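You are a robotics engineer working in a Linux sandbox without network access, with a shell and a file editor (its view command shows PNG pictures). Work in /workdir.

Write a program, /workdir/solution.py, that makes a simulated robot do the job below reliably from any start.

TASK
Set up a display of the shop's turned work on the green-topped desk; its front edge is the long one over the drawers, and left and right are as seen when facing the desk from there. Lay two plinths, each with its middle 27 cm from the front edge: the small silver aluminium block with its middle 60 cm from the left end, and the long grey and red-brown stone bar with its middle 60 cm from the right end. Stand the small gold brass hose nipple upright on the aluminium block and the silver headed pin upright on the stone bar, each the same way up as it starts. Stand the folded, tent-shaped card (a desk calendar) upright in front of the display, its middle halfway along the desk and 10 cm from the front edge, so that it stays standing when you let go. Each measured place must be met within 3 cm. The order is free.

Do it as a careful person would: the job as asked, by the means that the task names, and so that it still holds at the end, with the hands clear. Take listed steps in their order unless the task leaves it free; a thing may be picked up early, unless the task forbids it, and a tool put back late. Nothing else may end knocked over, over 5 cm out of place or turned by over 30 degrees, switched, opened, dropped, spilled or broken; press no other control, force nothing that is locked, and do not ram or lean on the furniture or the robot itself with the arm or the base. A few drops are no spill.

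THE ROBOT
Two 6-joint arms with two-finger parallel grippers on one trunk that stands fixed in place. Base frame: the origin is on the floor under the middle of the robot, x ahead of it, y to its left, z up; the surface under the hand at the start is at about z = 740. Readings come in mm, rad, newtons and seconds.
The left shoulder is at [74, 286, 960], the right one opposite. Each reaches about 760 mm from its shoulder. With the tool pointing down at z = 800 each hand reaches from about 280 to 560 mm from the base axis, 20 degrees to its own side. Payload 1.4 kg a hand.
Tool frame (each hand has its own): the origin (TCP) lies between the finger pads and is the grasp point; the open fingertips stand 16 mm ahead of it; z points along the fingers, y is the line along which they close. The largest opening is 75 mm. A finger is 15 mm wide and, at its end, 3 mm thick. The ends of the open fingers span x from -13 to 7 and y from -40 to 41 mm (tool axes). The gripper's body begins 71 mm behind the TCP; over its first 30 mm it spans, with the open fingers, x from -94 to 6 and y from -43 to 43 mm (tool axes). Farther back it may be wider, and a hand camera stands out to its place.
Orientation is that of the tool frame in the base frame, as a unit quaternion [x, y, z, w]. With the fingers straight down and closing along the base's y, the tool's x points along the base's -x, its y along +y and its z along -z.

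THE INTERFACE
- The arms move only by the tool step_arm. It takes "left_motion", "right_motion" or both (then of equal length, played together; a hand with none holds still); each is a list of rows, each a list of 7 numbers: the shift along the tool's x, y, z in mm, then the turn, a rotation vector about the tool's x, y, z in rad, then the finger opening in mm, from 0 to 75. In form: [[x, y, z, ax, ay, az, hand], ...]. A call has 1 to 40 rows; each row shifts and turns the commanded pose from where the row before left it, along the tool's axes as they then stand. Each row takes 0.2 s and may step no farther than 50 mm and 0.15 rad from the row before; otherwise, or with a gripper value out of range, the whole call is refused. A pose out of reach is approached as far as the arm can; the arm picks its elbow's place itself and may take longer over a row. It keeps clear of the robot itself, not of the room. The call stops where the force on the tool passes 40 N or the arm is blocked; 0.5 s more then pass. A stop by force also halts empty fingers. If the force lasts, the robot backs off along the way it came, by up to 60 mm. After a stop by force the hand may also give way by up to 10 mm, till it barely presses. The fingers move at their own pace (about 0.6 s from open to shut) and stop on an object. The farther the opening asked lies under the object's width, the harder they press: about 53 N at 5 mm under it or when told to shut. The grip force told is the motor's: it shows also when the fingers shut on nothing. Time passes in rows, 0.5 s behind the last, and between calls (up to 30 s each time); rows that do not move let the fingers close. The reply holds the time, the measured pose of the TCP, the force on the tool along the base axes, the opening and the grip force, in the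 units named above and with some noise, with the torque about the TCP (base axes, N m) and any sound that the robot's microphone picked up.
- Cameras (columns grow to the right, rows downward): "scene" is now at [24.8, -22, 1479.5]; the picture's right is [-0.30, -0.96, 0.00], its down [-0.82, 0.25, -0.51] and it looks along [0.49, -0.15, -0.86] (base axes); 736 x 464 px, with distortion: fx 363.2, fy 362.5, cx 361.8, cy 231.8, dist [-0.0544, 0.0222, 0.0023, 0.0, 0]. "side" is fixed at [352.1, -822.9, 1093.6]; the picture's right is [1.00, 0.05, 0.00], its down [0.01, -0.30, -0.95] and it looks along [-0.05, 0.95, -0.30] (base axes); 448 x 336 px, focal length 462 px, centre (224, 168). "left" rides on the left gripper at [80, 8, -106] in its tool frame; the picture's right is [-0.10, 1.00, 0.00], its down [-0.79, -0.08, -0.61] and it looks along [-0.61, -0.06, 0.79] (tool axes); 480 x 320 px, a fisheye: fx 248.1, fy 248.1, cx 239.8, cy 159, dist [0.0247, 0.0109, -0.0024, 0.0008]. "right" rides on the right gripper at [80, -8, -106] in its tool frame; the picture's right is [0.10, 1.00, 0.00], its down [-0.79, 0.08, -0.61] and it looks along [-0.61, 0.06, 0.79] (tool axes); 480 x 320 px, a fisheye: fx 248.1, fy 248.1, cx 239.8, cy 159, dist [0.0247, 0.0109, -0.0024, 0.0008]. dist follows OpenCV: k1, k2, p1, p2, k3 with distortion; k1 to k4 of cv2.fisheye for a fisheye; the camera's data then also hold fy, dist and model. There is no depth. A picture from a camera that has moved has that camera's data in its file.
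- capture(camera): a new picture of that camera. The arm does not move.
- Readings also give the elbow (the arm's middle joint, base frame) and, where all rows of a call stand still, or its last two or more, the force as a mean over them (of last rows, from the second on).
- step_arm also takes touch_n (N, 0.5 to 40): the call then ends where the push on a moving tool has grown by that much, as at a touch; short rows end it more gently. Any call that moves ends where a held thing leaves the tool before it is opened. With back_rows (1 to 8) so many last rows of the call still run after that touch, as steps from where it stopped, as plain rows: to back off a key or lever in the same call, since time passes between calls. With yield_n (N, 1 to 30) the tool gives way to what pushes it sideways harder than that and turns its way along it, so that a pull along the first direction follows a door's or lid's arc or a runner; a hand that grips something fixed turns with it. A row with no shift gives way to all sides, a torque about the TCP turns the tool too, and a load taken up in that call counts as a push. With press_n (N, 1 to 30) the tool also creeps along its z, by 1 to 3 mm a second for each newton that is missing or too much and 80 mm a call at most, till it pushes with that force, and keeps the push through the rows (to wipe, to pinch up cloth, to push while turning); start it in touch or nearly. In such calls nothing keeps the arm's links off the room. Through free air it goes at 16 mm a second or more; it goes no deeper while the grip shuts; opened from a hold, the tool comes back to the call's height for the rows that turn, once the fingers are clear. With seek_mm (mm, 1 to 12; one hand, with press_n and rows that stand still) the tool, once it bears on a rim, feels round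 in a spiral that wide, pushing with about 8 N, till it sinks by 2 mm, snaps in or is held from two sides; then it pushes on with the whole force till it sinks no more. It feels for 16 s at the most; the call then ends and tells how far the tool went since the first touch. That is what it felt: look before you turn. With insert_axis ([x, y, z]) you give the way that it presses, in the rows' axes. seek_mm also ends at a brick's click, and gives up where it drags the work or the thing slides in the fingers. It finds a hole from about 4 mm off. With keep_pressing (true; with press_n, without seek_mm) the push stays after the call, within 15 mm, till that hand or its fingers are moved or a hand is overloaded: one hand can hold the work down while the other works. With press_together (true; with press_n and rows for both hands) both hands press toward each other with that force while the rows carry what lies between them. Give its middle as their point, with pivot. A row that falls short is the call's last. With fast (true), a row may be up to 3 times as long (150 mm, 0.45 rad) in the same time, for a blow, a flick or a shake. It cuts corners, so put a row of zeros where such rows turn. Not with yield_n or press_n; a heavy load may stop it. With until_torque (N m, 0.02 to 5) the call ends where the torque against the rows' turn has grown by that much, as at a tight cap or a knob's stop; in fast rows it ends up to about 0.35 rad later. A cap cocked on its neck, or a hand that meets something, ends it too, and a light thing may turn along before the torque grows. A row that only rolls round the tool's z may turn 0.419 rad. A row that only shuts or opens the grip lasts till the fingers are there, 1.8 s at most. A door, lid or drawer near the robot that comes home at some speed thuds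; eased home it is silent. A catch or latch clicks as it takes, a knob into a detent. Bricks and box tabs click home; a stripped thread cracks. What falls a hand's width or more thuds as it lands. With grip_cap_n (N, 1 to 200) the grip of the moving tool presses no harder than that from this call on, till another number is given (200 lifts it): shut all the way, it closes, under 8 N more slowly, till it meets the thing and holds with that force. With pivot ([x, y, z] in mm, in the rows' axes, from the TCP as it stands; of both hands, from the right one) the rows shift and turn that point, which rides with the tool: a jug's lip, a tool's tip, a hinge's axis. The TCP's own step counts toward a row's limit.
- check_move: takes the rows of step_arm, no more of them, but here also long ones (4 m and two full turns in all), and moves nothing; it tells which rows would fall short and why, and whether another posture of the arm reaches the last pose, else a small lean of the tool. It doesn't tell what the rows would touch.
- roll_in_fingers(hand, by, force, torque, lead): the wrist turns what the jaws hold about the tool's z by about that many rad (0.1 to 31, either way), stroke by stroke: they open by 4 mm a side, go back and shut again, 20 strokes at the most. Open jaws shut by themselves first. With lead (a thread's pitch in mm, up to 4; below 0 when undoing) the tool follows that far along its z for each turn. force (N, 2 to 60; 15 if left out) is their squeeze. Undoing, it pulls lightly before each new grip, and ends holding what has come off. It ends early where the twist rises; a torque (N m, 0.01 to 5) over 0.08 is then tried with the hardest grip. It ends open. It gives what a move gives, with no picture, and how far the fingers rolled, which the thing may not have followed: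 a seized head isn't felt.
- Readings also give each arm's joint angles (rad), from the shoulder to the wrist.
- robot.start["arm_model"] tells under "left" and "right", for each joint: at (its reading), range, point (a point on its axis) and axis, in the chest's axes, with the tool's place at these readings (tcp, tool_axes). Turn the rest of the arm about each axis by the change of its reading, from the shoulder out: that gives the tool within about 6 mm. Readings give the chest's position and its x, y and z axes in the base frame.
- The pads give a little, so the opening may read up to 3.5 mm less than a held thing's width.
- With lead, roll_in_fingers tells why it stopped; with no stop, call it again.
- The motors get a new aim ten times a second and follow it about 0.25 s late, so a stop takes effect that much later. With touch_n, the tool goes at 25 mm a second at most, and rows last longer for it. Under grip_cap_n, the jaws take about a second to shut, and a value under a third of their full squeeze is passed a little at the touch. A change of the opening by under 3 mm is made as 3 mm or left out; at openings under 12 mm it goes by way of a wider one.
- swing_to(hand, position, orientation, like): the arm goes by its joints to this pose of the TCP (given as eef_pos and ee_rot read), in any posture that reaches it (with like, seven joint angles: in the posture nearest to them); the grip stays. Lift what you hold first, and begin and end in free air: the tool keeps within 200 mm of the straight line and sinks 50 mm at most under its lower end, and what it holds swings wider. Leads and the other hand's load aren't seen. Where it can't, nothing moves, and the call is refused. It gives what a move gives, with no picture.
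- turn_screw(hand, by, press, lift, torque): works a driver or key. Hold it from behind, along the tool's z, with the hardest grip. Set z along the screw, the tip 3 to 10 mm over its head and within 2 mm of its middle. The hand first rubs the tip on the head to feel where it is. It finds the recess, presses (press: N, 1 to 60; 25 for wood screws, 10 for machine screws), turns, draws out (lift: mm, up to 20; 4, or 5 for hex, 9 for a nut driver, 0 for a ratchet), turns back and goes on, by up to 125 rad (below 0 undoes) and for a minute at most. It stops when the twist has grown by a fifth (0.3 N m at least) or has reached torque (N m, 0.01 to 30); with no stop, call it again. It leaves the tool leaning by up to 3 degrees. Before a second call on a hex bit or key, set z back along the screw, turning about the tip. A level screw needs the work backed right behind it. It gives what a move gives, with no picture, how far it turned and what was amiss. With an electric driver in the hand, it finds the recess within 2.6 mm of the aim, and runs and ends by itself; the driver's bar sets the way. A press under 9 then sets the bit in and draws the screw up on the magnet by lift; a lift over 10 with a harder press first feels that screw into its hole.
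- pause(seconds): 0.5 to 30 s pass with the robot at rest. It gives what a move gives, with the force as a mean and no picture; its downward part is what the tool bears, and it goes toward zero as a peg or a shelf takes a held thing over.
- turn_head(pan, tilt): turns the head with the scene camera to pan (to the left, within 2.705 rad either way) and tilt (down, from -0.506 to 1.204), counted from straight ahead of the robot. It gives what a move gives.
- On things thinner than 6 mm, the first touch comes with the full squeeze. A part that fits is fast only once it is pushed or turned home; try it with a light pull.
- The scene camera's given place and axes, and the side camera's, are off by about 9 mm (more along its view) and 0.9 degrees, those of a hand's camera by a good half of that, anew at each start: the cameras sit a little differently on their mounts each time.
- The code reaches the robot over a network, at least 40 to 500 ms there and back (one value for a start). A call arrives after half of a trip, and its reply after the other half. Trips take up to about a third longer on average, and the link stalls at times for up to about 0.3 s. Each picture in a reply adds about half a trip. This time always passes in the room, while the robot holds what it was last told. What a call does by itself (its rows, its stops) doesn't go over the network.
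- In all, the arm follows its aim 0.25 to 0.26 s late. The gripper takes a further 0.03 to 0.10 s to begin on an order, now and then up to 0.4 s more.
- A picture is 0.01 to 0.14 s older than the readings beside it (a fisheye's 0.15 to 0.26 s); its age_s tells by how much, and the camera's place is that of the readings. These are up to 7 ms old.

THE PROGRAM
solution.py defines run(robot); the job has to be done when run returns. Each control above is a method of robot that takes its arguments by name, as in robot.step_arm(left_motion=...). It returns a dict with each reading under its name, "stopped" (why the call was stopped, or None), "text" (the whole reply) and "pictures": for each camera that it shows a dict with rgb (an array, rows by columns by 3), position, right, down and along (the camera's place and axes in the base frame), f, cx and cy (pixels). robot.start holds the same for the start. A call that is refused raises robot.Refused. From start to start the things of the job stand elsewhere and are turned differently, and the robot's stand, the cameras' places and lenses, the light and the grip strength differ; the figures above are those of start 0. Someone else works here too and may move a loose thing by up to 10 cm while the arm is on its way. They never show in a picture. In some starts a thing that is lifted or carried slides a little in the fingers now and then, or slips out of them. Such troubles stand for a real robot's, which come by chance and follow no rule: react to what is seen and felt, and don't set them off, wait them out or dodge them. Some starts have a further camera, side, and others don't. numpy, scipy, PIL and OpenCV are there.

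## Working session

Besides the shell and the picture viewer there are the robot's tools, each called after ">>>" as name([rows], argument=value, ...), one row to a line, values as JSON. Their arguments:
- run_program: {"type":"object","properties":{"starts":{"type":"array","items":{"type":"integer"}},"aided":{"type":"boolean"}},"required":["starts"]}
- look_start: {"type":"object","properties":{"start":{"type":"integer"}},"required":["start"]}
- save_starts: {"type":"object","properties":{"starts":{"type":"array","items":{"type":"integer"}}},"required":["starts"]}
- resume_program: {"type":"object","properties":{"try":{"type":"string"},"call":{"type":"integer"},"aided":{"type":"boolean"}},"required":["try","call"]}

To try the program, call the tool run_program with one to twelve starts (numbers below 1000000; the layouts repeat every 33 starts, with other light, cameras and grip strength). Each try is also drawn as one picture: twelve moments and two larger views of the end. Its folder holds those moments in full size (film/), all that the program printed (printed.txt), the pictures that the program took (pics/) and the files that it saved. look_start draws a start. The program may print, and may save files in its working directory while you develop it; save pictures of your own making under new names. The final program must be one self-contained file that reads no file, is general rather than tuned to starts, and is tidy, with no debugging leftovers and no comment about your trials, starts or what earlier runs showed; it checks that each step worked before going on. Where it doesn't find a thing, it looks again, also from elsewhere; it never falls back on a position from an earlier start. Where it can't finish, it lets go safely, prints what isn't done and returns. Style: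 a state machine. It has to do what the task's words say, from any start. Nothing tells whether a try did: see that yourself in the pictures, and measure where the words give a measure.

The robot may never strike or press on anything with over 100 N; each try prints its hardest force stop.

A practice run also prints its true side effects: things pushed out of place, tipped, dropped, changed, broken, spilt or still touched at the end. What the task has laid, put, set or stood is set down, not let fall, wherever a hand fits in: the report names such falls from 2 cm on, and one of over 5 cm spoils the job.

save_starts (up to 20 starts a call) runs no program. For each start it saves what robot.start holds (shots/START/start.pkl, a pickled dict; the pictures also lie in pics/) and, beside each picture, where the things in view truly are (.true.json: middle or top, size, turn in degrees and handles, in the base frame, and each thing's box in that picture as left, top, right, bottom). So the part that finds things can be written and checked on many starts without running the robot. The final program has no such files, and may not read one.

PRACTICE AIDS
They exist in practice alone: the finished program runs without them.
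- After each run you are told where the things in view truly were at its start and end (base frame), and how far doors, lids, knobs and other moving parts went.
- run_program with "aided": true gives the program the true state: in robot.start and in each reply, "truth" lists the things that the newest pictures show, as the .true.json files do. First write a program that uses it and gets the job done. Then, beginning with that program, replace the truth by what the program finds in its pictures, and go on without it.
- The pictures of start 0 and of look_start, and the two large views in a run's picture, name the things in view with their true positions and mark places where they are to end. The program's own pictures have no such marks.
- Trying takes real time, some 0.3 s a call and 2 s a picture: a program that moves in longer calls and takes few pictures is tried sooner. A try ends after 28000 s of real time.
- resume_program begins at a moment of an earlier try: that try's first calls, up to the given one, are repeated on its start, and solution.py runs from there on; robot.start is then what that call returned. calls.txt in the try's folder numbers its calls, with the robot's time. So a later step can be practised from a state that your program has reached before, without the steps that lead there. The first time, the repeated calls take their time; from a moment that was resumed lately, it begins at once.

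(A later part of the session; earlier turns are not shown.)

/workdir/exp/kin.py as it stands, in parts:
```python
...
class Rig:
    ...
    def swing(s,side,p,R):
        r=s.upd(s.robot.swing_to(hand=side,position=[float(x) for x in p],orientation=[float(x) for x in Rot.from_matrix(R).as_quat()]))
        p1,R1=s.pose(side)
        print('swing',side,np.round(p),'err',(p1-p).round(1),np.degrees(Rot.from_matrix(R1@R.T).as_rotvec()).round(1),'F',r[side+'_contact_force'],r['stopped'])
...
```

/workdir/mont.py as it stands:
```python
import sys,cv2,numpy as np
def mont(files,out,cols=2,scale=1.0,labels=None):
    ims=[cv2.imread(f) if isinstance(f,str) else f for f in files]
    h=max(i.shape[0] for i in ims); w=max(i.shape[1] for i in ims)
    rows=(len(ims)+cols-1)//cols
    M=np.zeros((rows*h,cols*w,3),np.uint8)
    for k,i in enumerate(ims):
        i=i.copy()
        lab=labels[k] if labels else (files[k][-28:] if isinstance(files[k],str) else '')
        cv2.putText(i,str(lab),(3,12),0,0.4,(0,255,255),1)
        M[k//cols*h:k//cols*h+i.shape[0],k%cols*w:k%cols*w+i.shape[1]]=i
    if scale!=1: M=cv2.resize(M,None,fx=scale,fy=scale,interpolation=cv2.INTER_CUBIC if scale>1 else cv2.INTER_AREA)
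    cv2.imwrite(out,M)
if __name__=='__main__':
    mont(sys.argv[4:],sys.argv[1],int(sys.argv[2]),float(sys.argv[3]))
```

>>> run_program(starts=[0,1,2], aided=true)

```text
start 0: the program ran to its end; ended at 109 s after 108 calls; force stops 0; side effects: none; picture: runs/004_start0/film.png
truly, at the start (base frame, mm): aluminium block middle [343.0, -46.0, 750.0], turned 51.0 degrees; order desk top top [630.0, -50.0, 740.0], turned -90.0 degrees; oil stone middle [339.0, -253.0, 754.0], turned 90.0 degrees; hose nipple middle [541.0, -12.0, 755.0], turned 141.0 degrees; headed pin middle [470.0, -321.0, 760.0], turned 93.0 degrees; desk calendar middle [362.0, 91.0, 805.0], turned 90.0 degrees; mug middle [408.0, -550.0, 787.0], turned -50.0 degrees; order desk second drawer middle [481.0, -275.0, 623.0], slid to 0.0 (shut 0.0, open 335.0); order desk first drawer middle [481.0, 175.0, 623.0], slid to 0.0 (shut 0.0, open 335.0)
truly, at the end (base frame, mm): aluminium block middle [343.0, -46.0, 750.0], turned 51.0 degrees; order desk top top [630.0, -50.0, 740.0], turned -90.0 degrees; oil stone middle [339.0, -253.0, 754.0], turned 90.0 degrees; hose nipple middle [541.0, -12.0, 755.0], turned 141.0 degrees; headed pin middle [470.0, -321.0, 760.0], turned 93.0 degrees; desk calendar middle [362.0, 91.0, 805.0], turned 90.0 degrees; mug middle [408.0, -550.0, 787.0], turned -50.0 degrees; hole punch lever middle [450.0, 448.0, 798.0], turned to -0.0 degrees (shut 0.0, open 16.0)
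truly, parts that move: order desk second drawer slides from 0 (shut) to 335 (open) mm: 0 at the start, 0 to 0 on the way, 0 at the end; order desk first drawer slides from 0 (shut) to 335 (open) mm: 0 at the start, 0 to 0 on the way, 0 at the end; hole punch lever turns from 0 (shut) to 16 (open) degrees: -0 at the start, -0 to -0 on the way, -0 at the end
] err [-1.7 -0.7  0.1] [ 0.4  0.  -0. ] F [-1.3, -1.1, -2.0] None
[327.9, -199.9, 969.9]
[327.5, -198.5, 970.1]
[327.7, -198.3, 969.7]
[327.0, -197.0, 969.5]
[326.6, -195.5, 969.6]
[326.5, -195.0, 969.3]
[325.9, -193.7, 969.2]
[325.9, -193.7, 969.3]
move right [ 400. -100.  940.] err [ 0.2 -1.4  2. ] [-0.3  0.  -0.5] F [-4.3, -2.7, -0.8] op 75.0 0.1 None []
[ 0.1 -1.4  2. ]
   q [0.531 0.365 1.532 0.947 1.586 0.036] [0.531, 0.367, 0.0, 1.532, 0.948, 1.587, 0.037]
move right [480. -60. 930.] err [-2.3  2.7  1.2] [ 0.  -0.2  0.4] F [-7.9, -5.1, -2.3] op 75.0 0.1 None []
[-1.8  2.5  1.6]
   q [0.528 0.537 1.367 0.735 1.582 0.018] [0.527, 0.536, 0.0, 1.368, 0.733, 1.581, 0.019]
move right [500. -60. 930.] err [2.5 3.  0.9] [ 0.5 -0.5  0.6] F [-9.7, -6.0, -2.4] op 75.0 0.1 None []
[2.6 2.8 1. ]
   q [0.524 0.77  0.958 1.049 1.761 0.481] [0.525, 0.768, 0.0, 0.962, 1.045, 1.763, 0.48]
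move right [ 300. -100.  930.] err [ 3.   0.2 -5.2] [-0.7  0.3 -0.9] F [-0.8, -1.6, -1.2] op 75.0 0.0 None []
[ 2.6 -0.5 -5.2]
   q [0.678 0.359 1.622 1.175 1.576 0.094] [0.679, 0.36, 0.0, 1.621, 1.175, 1.578, 0.094]
move right [380. -20. 930.] err [-1.1 -0.3  7.6] [ 0.6 -0.7  0.1] F [0.6, 0.8, 1.0] op 75.0 0.1 None []
[-1.2 -0.4  7.4]
   q [ 0.787  0.762  0.941  1.425  1.569 -0.711] [0.787, 0.759, 0.0, 0.946, 1.421, 1.569, -0.712]
move right [ 400. -200.  930.] err [-0.2  2.  -5.1] [-0.6  1.3  0.9] F [4.9, 1.6, 1.1] op 75.0 0.2 None []
[-0.2  1.8 -5.2]
   q [0.263 0.523 1.385 1.257 1.575 0.247] [0.264, 0.524, 0.0, 1.384, 1.258, 1.576, 0.246]
move right [ 400. -200.  930.] err [0.4 1.2 0.4] [ 0.1 -0.2  0.3] F [8.0, 0.7, 2.0] op 75.0 0.1 None []
[0.  0.8 0. ]
   q [0.173 0.383 1.566 1.189 1.569 1.172] [0.173, 0.384, 0.0, 1.566, 1.189, 1.569, 1.171]
move right [ 280. -280.  930.] err [-1.  -0.3  1.4] [ 0.1 -0.4 -0.7] F [3.0, 2.3, 2.5] op 75.0 0.1 None []
[-1.1 -0.4  1.4]
   q [ 0.112 -0.51   2.43   0.717  1.63   0.11 ] [0.112, -0.511, 0.0, 2.431, 0.717, 1.63, 0.108]
move right [ 330. -200.  970.] err [ 0.  -1.8  0. ] [-0.1 -0.6 -0.6] F [-3.9, -2.8, -2.8] op 75.0 0.0 None []
move right [ 330. -202.  970.] err [ 0.7  0.2 -0.6] [-0.1  0.3  0.5] F [-2.4, -1.8, -1.3] op 50.0 0.0 None []
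move right [ 331. -202.  969.] err [-0.3  0.5  0.1] [0.2 0.  0.1] F [-0.3, -1.0, -0.4] op 25.0 0.0 None []
move right [ 330. -201.  970.] err [-0.5  0.6 -0.2] [ 0.   0.  -0.2] F [-1.9, -1.0, -1.0] op 0.0 40.8 None []
swing right [  60 -520  980] err [-0.1 -3.4 -0.6] [-0.3  0.2 -0.2] F [1.1, -4.9, 1.4] None

start 1: the program ran to its end; ended at 105 s after 108 calls; force stops 0; side effects: none; picture: runs/004_start1/film.png
truly, at the start (base frame, mm): aluminium block middle [350.0, 20.0, 750.0], turned -7.0 degrees; order desk top top [530.0, 0.0, 740.0], turned -90.0 degrees; oil stone middle [348.0, -82.0, 754.0], turned 90.0 degrees; hose nipple middle [594.0, -45.0, 755.0], turned 175.0 degrees; headed pin middle [503.0, -391.0, 760.0], turned -15.0 degrees; desk calendar middle [338.0, 341.0, 805.0], turned 90.0 degrees; order desk second drawer middle [381.0, -225.0, 623.0], slid to 0.0 (shut 0.0, open 335.0); order desk first drawer middle [381.0, 225.0, 623.0], slid to 0.0 (shut 0.0, open 335.0); pencil middle [703.0, -144.0, 829.0], turned -29.0 degrees; pen middle [706.0, -175.0, 815.0], turned 29.0 degrees; pen middle [729.0, -188.0, 815.0], turned 91.0 degrees; mug middle [447.0, -500.0, 787.0], turned -50.0 degrees; marker pen middle [733.0, -143.0, 811.0], turned 17.0 degrees; ring binder middle [680.0, 264.0, 899.0], turned -90.0 degrees; pen pot middle [731.0, -160.0, 789.0], turned -90.0 degrees; pen middle [755.0, -146.0, 815.0], turned -152.0 degrees
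truly, at the end (base frame, mm): aluminium block middle [350.0, 20.0, 750.0], turned -7.0 degrees; order desk top top [530.0, 0.0, 740.0], turned -90.0 degrees; oil stone middle [348.0, -82.0, 754.0], turned 90.0 degrees; hose nipple middle [594.0, -45.0, 755.0], turned 175.0 degrees; headed pin middle [503.0, -391.0, 760.0], turned -15.0 degrees; desk calendar middle [338.0, 341.0, 805.0], turned 90.0 degrees; hole punch lever middle [350.0, 498.0, 798.0], turned to -0.0 degrees (shut 0.0, open 16.0); hole punch middle [360.0, 500.0, 759.0], turned -78.0 degrees; mug middle [447.0, -500.0, 787.0], turned -50.0 degrees
truly, parts that move: order desk second drawer slides from 0 (shut) to 335 (open) mm: 0 at the start, 0 to 0 on the way, 0 at the end; order desk first drawer slides from 0 (shut) to 335 (open) mm: 0 at the start, 0 to 0 on the way, 0 at the end; hole punch lever turns from 0 (shut) to 16 (open) degrees: -0 at the start, -0 to -0 on the way, -0 at the end; desk phone zero key slides from 0 (shut) to 2 (open) mm: -0 at the start, -0 to -0 on the way, -0 at the end
  970] err [-1.5 -0.3 -0.7] [ 0.6  0.3 -0. ] F [-1.2, -0.3, -0.8] None
[328.2, -199.2, 969.8]
[328.0, -198.5, 969.9]
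[327.8, -197.8, 969.7]
[327.2, -196.3, 969.8]
[327.2, -195.9, 969.9]
[327.0, -194.7, 969.5]
[326.7, -193.9, 969.4]
[326.0, -192.4, 969.6]
move right [ 400. -100.  940.] err [ 0.9 -1.9  1.6] [-0.2 -0.2 -0.6] F [1.9, 0.7, 0.2] op 75.0 0.1 None []
[ 1.  -1.8  1.5]
   q [0.528 0.365 1.535 0.942 1.585 0.038] [0.529, 0.365, 0.0, 1.536, 0.941, 1.587, 0.038]
move right [480. -60. 930.] err [-1.4  0.3  1.5] [-0.4  0.1  0.1] F [-7.8, -4.2, -2.1] op 75.0 0.0 None []
[-1.4  0.2  1.6]
   q [0.525 0.541 1.358 0.747 1.587 0.018] [0.525, 0.541, 0.0, 1.361, 0.745, 1.588, 0.019]
move right [500. -60. 930.] err [0.6 4.5 0.9] [ 0.6 -0.5  0.8] F [-11.0, -7.5, -4.0] op 75.0 0.1 None []
[1.3 3.3 1.4]
   q [0.525 0.763 0.97  1.043 1.758 0.483] [0.525, 0.763, 0.0, 0.969, 1.044, 1.758, 0.482]
move right [ 300. -100.  930.] err [ 1.8 -1.7 -6. ] [-1.   0.2 -0.8] F [5.0, 3.3, 1.5] op 75.0 0.0 None []
[ 1.6 -1.8 -6. ]
   q [0.68  0.353 1.634 1.169 1.583 0.095] [0.681, 0.353, 0.0, 1.634, 1.169, 1.583, 0.094]
move right [380. -20. 930.] err [-0.6 -0.8  6.9] [ 0.7 -0.3 -0.1] F [-5.4, -5.6, -3.0] op 75.0 0.1 None []
[-0.6 -0.8  7. ]
   q [ 0.783  0.765  0.936  1.428  1.563 -0.714] [0.784, 0.764, 0.0, 0.939, 1.426, 1.566, -0.714]
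move right [ 400. -200.  930.] err [-0.5  5.3 -5.4] [-0.5  1.1  1.3] F [9.0, 3.2, 1.7] op 75.0 0.0 None []
[-0.7  5.3 -5.7]
   q [0.272 0.523 1.387 1.253 1.573 0.25 ] [0.271, 0.524, 0.0, 1.386, 1.255, 1.574, 0.25]
move right [ 400. -200.  930.] err [1.5 0.5 0.7] [ 0.3 -0.  -0.3] F [4.7, 1.4, -0.1] op 75.0 0.0 None []
[ 1.3 -0.2 -0.1]
   q [0.168 0.389 1.558 1.193 1.566 1.174] [0.168, 0.389, 0.0, 1.557, 1.196, 1.567, 1.175]
move right [ 280. -280.  930.] err [-0.7 -0.6  1.5] [ 0.1 -0.5 -0.3] F [2.4, 0.9, 2.1] op 75.0 0.0 None []
[-0.7 -0.8  1.6]
   q [ 0.108 -0.51   2.43   0.715  1.626  0.102] [0.108, -0.511, 0.0, 2.429, 0.716, 1.627, 0.103]
move right [ 330. -200.  970.] err [-2.2 -2.7 -0.2] [-0.3 -0.7 -0.4] F [-5.3, -3.6, -3.1] op 75.0 0.1 None []
move right [ 328. -203.  970.] err [ 0.6  1.2 -0.9] [0.2 0.4 0.1] F [-2.6, -1.1, -1.3] op 50.0 0.1 None []
move right [ 328. -202.  969.] err [ 0.1 -0.1  0. ] [0.1 0.  0.1] F [-2.6, -1.9, -1.4] op 25.1 0.1 None []
move right [ 328. -202.  969.] err [0. 0. 0.] [-0.1 -0.  -0.1] F [-2.8, -1.2, -2.0] op 0.0 39.3 None []
swing right [  60 -520  980] err [-0.5 -3.3 -0.9] [-0.3  0.8  0.1] F [0.2, -3.5, 0.4] None

start 2: the program ran to its end; ended at 147 s after 108 calls; force stops 0; side effects: none; picture: runs/004_start2/film.png
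truly, at the start (base frame, mm): aluminium block middle [464.0, 22.0, 750.0], turned 118.0 degrees; order desk top top [630.0, 0.0, 740.0], turned -90.0 degrees; oil stone middle [470.0, -106.0, 754.0], turned 90.0 degrees; hose nipple middle [607.0, 15.0, 755.0], turned 56.0 degrees; headed pin middle [615.0, -404.0, 760.0], turned 5.0 degrees; desk calendar middle [390.0, 239.0, 805.0], turned 90.0 degrees; order desk second drawer middle [481.0, -225.0, 623.0], slid to 0.0 (shut 0.0, open 335.0); mug middle [533.0, -500.0, 787.0], turned -50.0 degrees; order desk first drawer middle [481.0, 225.0, 623.0], slid to 0.0 (shut 0.0, open 335.0); hole punch lever middle [450.0, 498.0, 798.0], turned to -0.0 degrees (shut 0.0, open 16.0)
truly, at the end (base frame, mm): aluminium block middle [464.0, 22.0, 750.0], turned 118.0 degrees; order desk top top [630.0, 0.0, 740.0], turned -90.0 degrees; oil stone middle [470.0, -106.0, 754.0], turned 90.0 degrees; hose nipple middle [607.0, 15.0, 755.0], turned 56.0 degrees; headed pin middle [615.0, -404.0, 760.0], turned 5.0 degrees; desk calendar middle [390.0, 239.0, 805.0], turned 90.0 degrees; hole punch lever middle [450.0, 498.0, 798.0], turned to -0.0 degrees (shut 0.0, open 16.0)
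truly, parts that move: order desk second drawer slides from 0 (shut) to 335 (open) mm: 0 at the start, 0 to 0 on the way, 0 at the end; order desk first drawer slides from 0 (shut) to 335 (open) mm: 0 at the start, 0 to 0 on the way, 0 at the end; hole punch lever turns from 0 (shut) to 16 (open) degrees: -0 at the start, -0 to -0 on the way, -0 at the end
0] err [-1.8 -0.7 -0.4] [ 0.2  0.1 -0.1] F [-0.1, -1.0, 0.0] None
[328.0, -200.3, 969.7]
[327.7, -199.1, 969.5]
[327.2, -197.9, 969.8]
[326.9, -197.0, 969.4]
[326.9, -197.1, 969.5]
[326.4, -195.3, 969.7]
[326.1, -194.1, 969.6]
[326.0, -193.6, 969.6]
move right [ 400. -100.  940.] err [-0.8  0.   1.3] [-0.2  0.1 -0.6] F [-5.9, -3.4, -2.8] op 74.9 0.0 None []
[-0.8  0.   1.4]
   q [0.534 0.365 1.536 0.944 1.586 0.042] [0.534, 0.367, 0.0, 1.534, 0.946, 1.587, 0.042]
move right [480. -60. 930.] err [-0.2  2.5  1.3] [ 0.  -0.2  0.5] F [-8.2, -6.3, -2.6] op 74.9 0.1 None []
[0.7 2.3 1.2]
   q [0.524 0.546 1.355 0.738 1.58  0.015] [0.525, 0.545, 0.0, 1.356, 0.737, 1.581, 0.014]
move right [500. -60. 930.] err [0.4 1.  0.9] [ 0.3 -0.3  0.7] F [-6.9, -3.5, -2.4] op 74.9 0.1 None []
[0.5 1.  1. ]
   q [0.523 0.76  0.975 1.045 1.758 0.476] [0.524, 0.761, 0.0, 0.974, 1.045, 1.759, 0.476]
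move right [ 300. -100.  930.] err [ 4.1  1.9 -4.4] [-0.9  0.1 -1.1] F [4.3, 3.3, 1.2] op 74.9 0.0 None []
[ 3.9  1.9 -4.5]
   q [0.683 0.365 1.611 1.177 1.581 0.103] [0.682, 0.367, 0.0, 1.609, 1.178, 1.58, 0.103]
move right [380. -20. 930.] err [-4.2 -2.3  5. ] [ 0.6 -0.3 -0.2] F [-7.8, -7.9, -3.0] op 74.9 0.0 None []
[-4.2 -2.1  4.9]
   q [ 0.788  0.744  0.981  1.404  1.567 -0.709] [0.789, 0.745, 0.0, 0.981, 1.403, 1.567, -0.709]
move right [ 400. -200.  930.] err [ 2.4  2.6 -4.8] [-0.5  1.1  1.3] F [4.4, 1.5, -0.1] op 74.9 0.1 None []
[ 2.4  2.8 -4.9]
   q [0.264 0.535 1.367 1.264 1.575 0.244] [0.264, 0.536, 0.0, 1.365, 1.264, 1.574, 0.243]
move right [ 400. -200.  930.] err [-0.5  0.   1.3] [ 0.3 -0.  -0. ] F [7.8, 2.0, 0.6] op 74.9 0.2 None []
[-0.9  0.1  1. ]
   q [0.17  0.381 1.565 1.195 1.566 1.171] [0.169, 0.382, 0.0, 1.566, 1.196, 1.567, 1.171]
move right [ 280. -280.  930.] err [0.7 0.2 1.3] [ 0.1 -0.4 -0.7] F [3.2, 1.5, 2.8] op 74.9 0.0 None []
[0.8 0.3 1.7]
   q [ 0.115 -0.503  2.426  0.712  1.632  0.112] [0.115, -0.503, 0.0, 2.428, 0.71, 1.63, 0.11]
move right [ 330. -200.  970.] err [-1.5 -1.3 -1.2] [-0.1 -0.3 -0.6] F [-4.0, -1.9, -2.9] op 74.9 0.0 None []
move right [ 328. -201.  969.] err [-0.6  1.   0.1] [-0.  -0.1  0.2] F [-2.4, -1.5, -1.4] op 49.9 0.0 None []
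move right [ 328. -200.  969.] err [-0.2  0.3 -0.2] [-0.  -0.   0.1] F [-2.5, -1.1, -1.1] op 25.0 0.1 None []
move right [ 328. -200.  969.] err [ 0.1 -0.2  0.1] [-0.  -0.   0.1] F [-1.5, -0.8, -0.6] op 0.0 46.1 None []
swing right [  60 -520  980] err [-0.6 -3.  -0.4] [-0.2  0.3  0.1] F [1.2, -5.8, 1.6] None
```

```bash
cd /workdir; cat > tmp/v.py <<'E'
import sys,pickle; sys.path[:0]=['/workdir']
from mont import *
L=pickle.load(open(sys.argv[1]+'/log.pkl','rb'))
idx=[int(a) for a in sys.argv[4:]]
mont([L[i]['pic']['rgb'][...,::-1].copy() for i in idx],'/workdir/tmp/a.png',int(sys.argv[2]),float(sys.argv[3]),[f"{i} {L[i]['cam']} {L[i]['tag']}" for i in idx])
E
python3 tmp/v.py runs/004_start1 3 1 4 5 7 9 11 13 15 17 19 21 22 23; cp tmp/a.png tmp/b.png;  python3 tmp/v.py runs/004_start1 1 2 3
```

```text
(no output)
```

View /workdir/tmp/b.png

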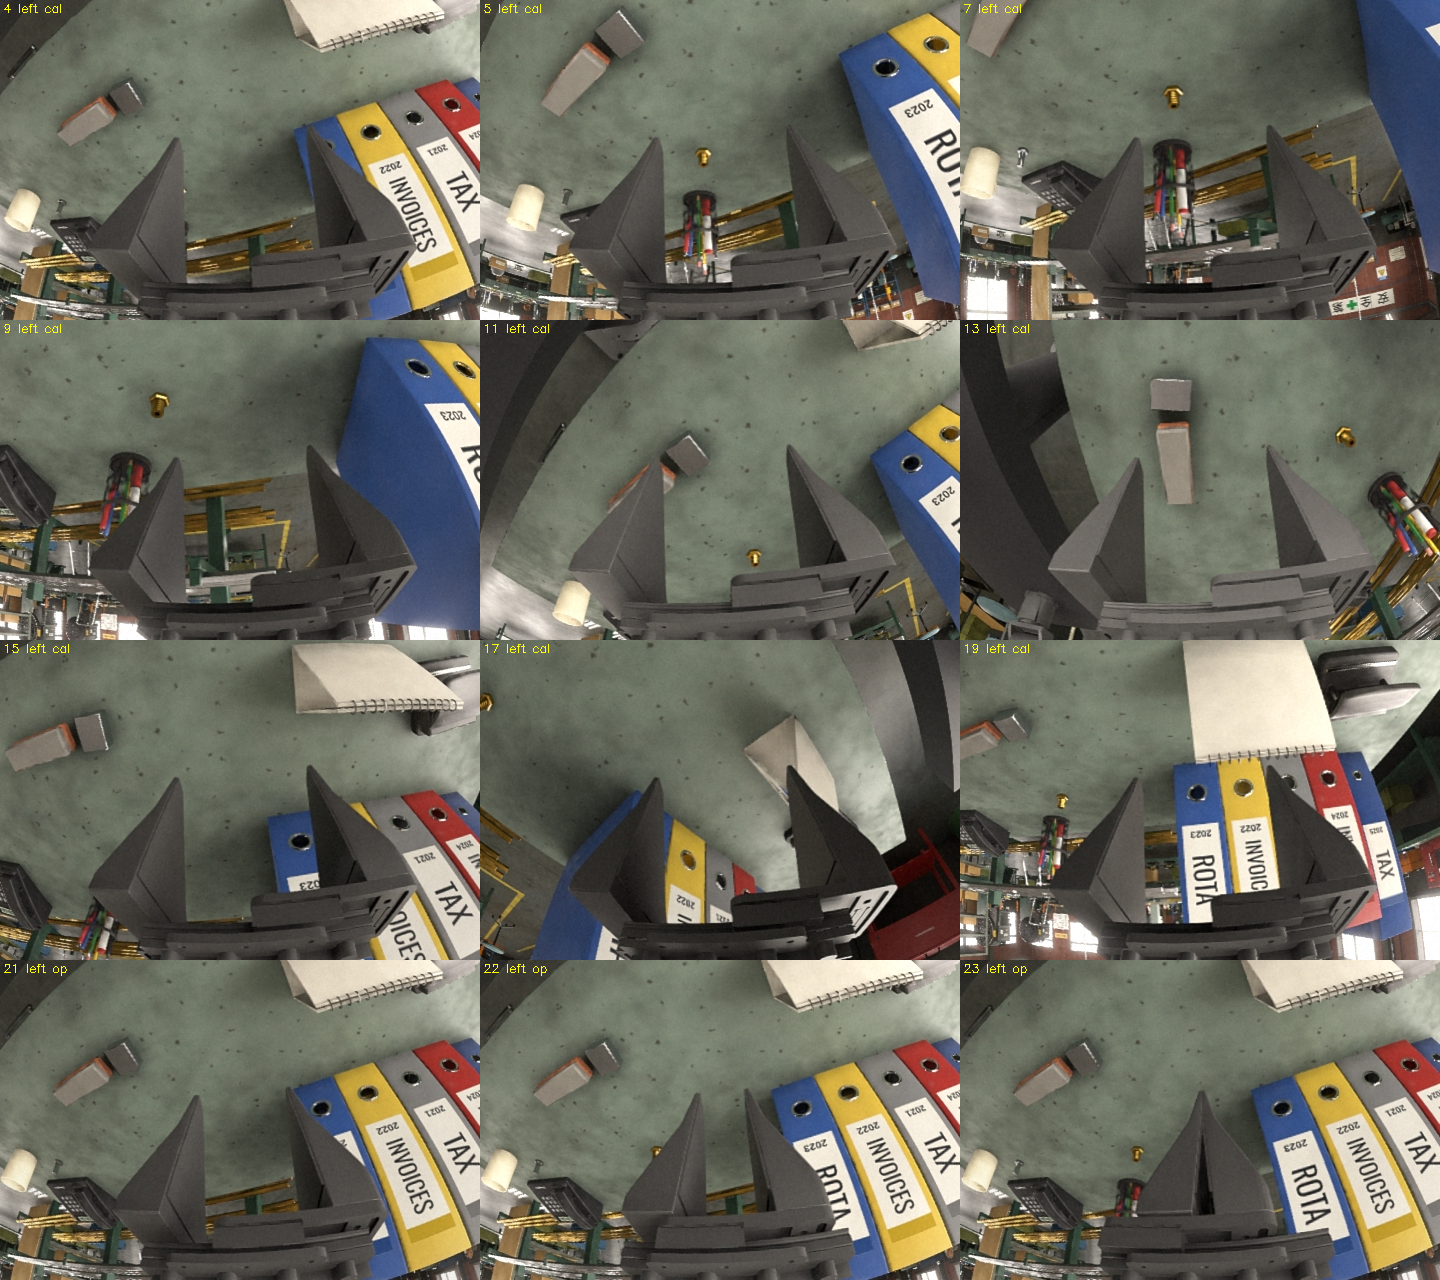

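View /workdir/tmp/a.png

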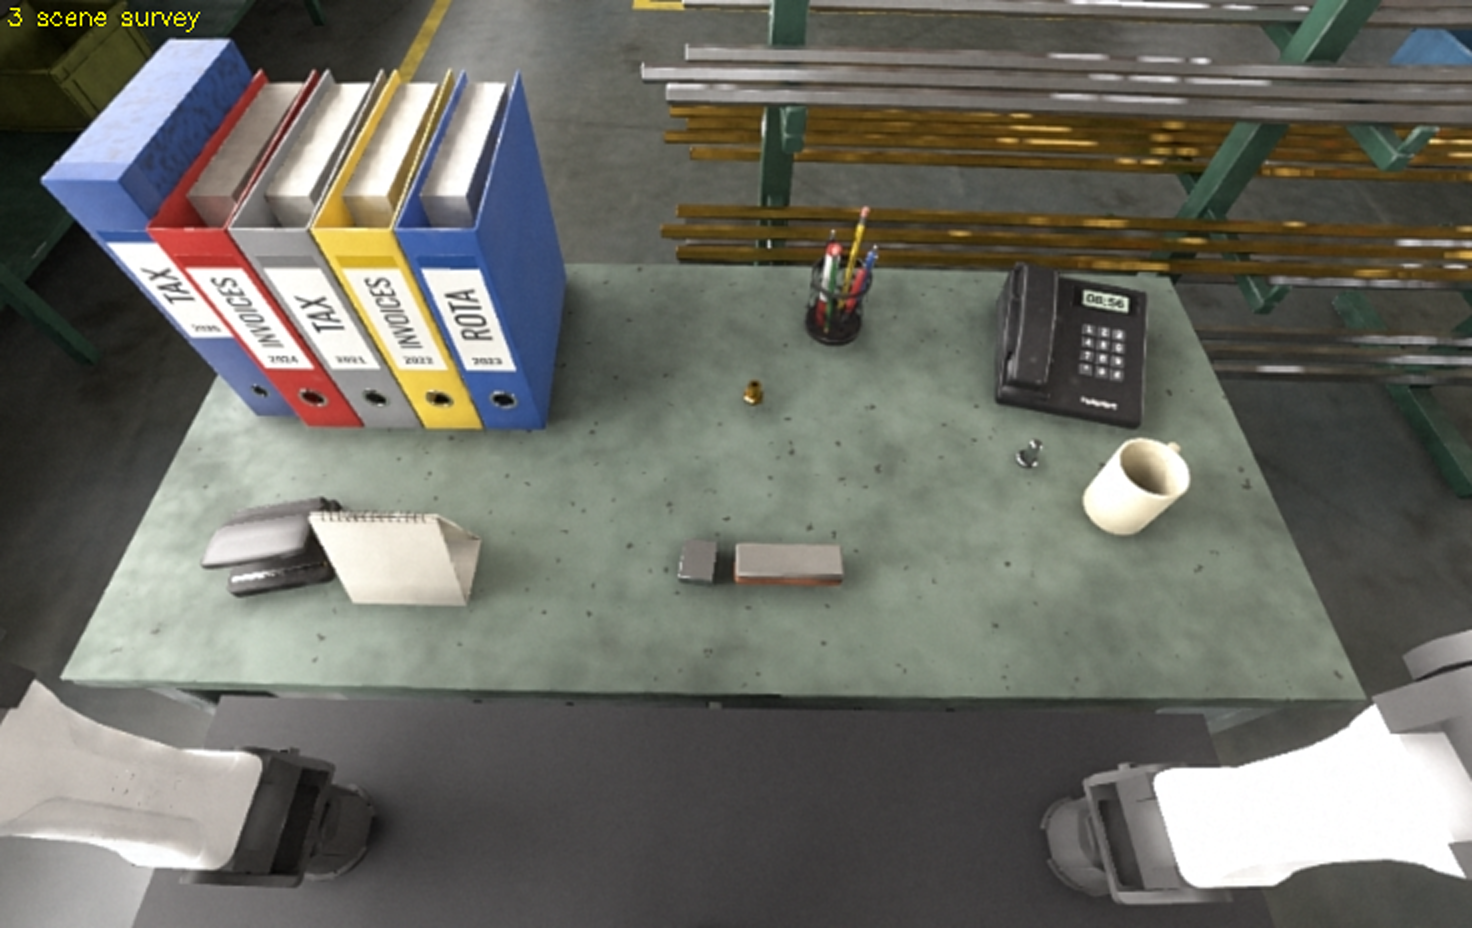

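```bash
cd /workdir; cat > exp/vis.py <<'E'
import cv2, numpy as np, math
from scipy.spatial.transform import Rotation as Rot
from scipy.optimize import least_squares
from scipy import ndimage as ndi
DESK_Z=740.
def rotv(v): return Rot.from_rotvec(v).as_matrix()
class View:
    def __init__(s,pic):
        s.rgb=np.asarray(pic['rgb']); s.h,s.w=s.rgb.shape[:2]
        s.p0=np.array(pic['position'],float)
        s.R0=Rot.from_matrix(np.column_stack([pic['right'],pic['down'],pic['along']])).as_matrix()
        s.p,s.R=s.p0,s.R0
        s.f=np.array([pic['f'],pic.get('fy',pic['f'])]); s.c=np.array([pic['cx'],pic['cy']])
        s.fish=pic.get('model')=='fisheye'
        s.k=np.array(pic.get('dist',np.zeros(5)),float)
        s.log=np.log(s.rgb.astype(np.float32)+8)
    def lens(s,Q):
        x,y,z=Q[...,0],Q[...,1],Q[...,2]; k=s.k
        if s.fish:
            r=np.hypot(x,y)+1e-9; t=np.minimum(np.arctan2(r,z),1.6); t2=t*t
            g=t*(1+t2*(k[0]+t2*(k[1]+t2*(k[2]+t2*k[3]))))/r; u,v=x*g,y*g
        else:
            z=np.maximum(z,1e-3); x=np.clip(x/z,-5,5); y=np.clip(y/z,-5,5); r2=x*x+y*y; g=1+r2*(k[0]+r2*(k[1]+r2*k[4]))
            u=x*g+2*k[2]*x*y+k[3]*(r2+2*x*x); v=y*g+k[2]*(r2+2*y*y)+2*k[3]*x*y
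        return np.stack([u,v],-1)*s.f+s.c
    def project(s,P): return s.lens((np.asarray(P,float)-s.p)@s.R)
    def unlens(s,px):
        px=np.asarray(px,float).reshape(-1,1,2); K=np.array([[s.f[0],0,s.c[0]],[0,s.f[1],s.c[1]],[0,0,1]])
        n=(cv2.fisheye.undistortPoints(px,K,s.k) if s.fish else cv2.undistortPointsIter(px,K,s.k,None,None,(3,30,1e-6)))[:,0]
        d=np.c_[n,np.ones(len(n))]
        return d/np.linalg.norm(d,axis=1)[:,None]
    def ground(s,px,z=DESK_Z): return hit(s.p,s.unlens(px)@s.R.T,z)
    def sample(s,img,P,border=0):
        px=s.project(P).astype(np.float32)
        return cv2.remap(img,px[...,0],px[...,1],cv2.INTER_CUBIC,borderValue=border), (px[...,0]>1)&(px[...,0]<s.w-2)&(px[...,1]>1)&(px[...,1]<s.h-2)
def hit(p,d,z=DESK_Z): return p+d*((z-p[2])/d[:,2])[:,None]
def grid(x0,x1,y0,y1,res,z=DESK_Z):
    X,Y=np.meshgrid(np.arange(x0,x1,res),np.arange(y0,y1,res),indexing='ij')
    return np.stack([X,Y,np.full(X.shape,z)],-1)

def edge_points(v,desk):
    # desk: front,back,right,left,yaw
    out=[]
    c,s=math.cos(desk[4]),math.sin(desk[4]); ax=np.array([[c,s,0],[-s,c,0]])
    for e in range(4):
        n=ax[e//2]; t=ax[1-e//2]; sg=1 if e%2 else -1
        lo,hi=(desk[2],desk[3]) if e<2 else (desk[0],desk[1])
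        a=np.arange(lo+30,hi-30,2.); b=np.arange(-60,60,.5)
        P=a[:,None,None]*t+(desk[e]+sg*b)[None,:,None]*n+[0,0,DESK_Z]
        I,okk=v.sample(v.rgb.astype(np.float32),P)
        I=cv2.GaussianBlur(I,(0,0),2,sigmaY=2)
        L=np.log(I.clip(0)+8); green=L[...,1]-.5*(L[...,0]+L[...,2])
        g=-np.gradient(I[...,1],axis=1)/np.roll(I[...,1]+8,14,1)
        g=g*(np.roll(green,14,1)>0.05)*ndi.binary_erosion(okk,np.ones((3,31)))
        g=g[::4]; k=g.argmax(1); m=g.max(1)>0.01
        aa=a[::4][m]; bb=b[k][m]
        if m.sum()<8: continue
        best=None
        for sl in np.arange(-.08,.08,.002):
            r=bb-sl*aa; cnt=(np.abs(r[:,None]-r[None])<1.5); i=cnt.sum(1).argmax()
            if best is None or cnt[i].sum()>best.sum(): best=cnt[i]
        if best.sum()<12: continue
        pts=aa[best,None]*t+(desk[e]+sg*bb[best,None])*n+[0,0,DESK_Z]
        out.append((e,v.unlens(v.project(pts))))
    return out
def calib(views,desk):
    obs=[(v,e,d) for v in views for e,d in edge_points(v,desk)]
    def res(x):
        c,s=math.cos(x[10]),math.sin(x[10]); ax=np.array([[c,s,0],[-s,c,0]]); r=[x[:3]/0.01,x[3:6]/7]
        for v in views: v.R=v.R0@rotv(x[:3]); v.p=v.p0+v.R0@x[3:6]
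        for v,e,d in obs: r.append((hit(v.p,d@v.R.T)@ax[e//2]-x[6+e])/2)
        return np.concatenate(r)
    o=least_squares(res,np.r_[np.zeros(6),desk],loss='soft_l1',x_scale=[.01]*3+[5]*7+[.01])
    return o.x,np.sqrt(np.mean(res(o.x)[6:]**2))*2,[(e,len(d)) for v,e,d in obs]
E
cat > tmp/t.py <<'E'
import sys,pickle; sys.path[:0]=['/workdir','/workdir/exp']
from vis import *
np.set_printoptions(precision=3,suppress=True,linewidth=170)
for s in range(3):
    L=pickle.load(open(f'runs/004_start{s}/log.pkl','rb'))
    V=[View(l['pic']) for l in L if l['tag']=='survey']
    top=L[0]['T']['order desk top']['top']
    x,rms,n=calib(V,[top[0]-330,top[0]+320,top[1]-700,top[1]+700,0])
    print(top,x,rms,n)
E
python3 tmp/t.py
```

```text
[630.0, -50.0, 740.0] [  -0.004    0.       0.008   12.485   -3.755   -8.141  302.965  951.151 -747.653  665.866   -0.005] 9.437298499692062 [(0, 62), (1, 62), (3, 53), (0, 109), (1, 37), (2, 59), (3, 23), (0, 104), (1, 62), (2, 52), (0, 113), (1, 62), (2, 48)]
[530.0, 0.0, 740.0] [  -0.002    0.001   -0.017    7.385   12.039  -10.172  205.53   855.316 -700.731  699.946    0.001] 0.5265377219036358 [(0, 85), (1, 74), (3, 45), (1, 80), (2, 68), (3, 26), (0, 94), (1, 79), (2, 67), (0, 146), (1, 82), (2, 73), (3, 33)]
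[630.0, 0.0, 740.0] [  -0.01    -0.005   -0.002    9.885   -5.314  -14.609  300.968  950.521 -691.567  700.717    0.001] 5.517321663629275 [(0, 121), (1, 32), (3, 49), (0, 155), (1, 23), (2, 70), (3, 47), (0, 118), (1, 47), (2, 66), (0, 143), (1, 34), (2, 69), (3, 40)]
```

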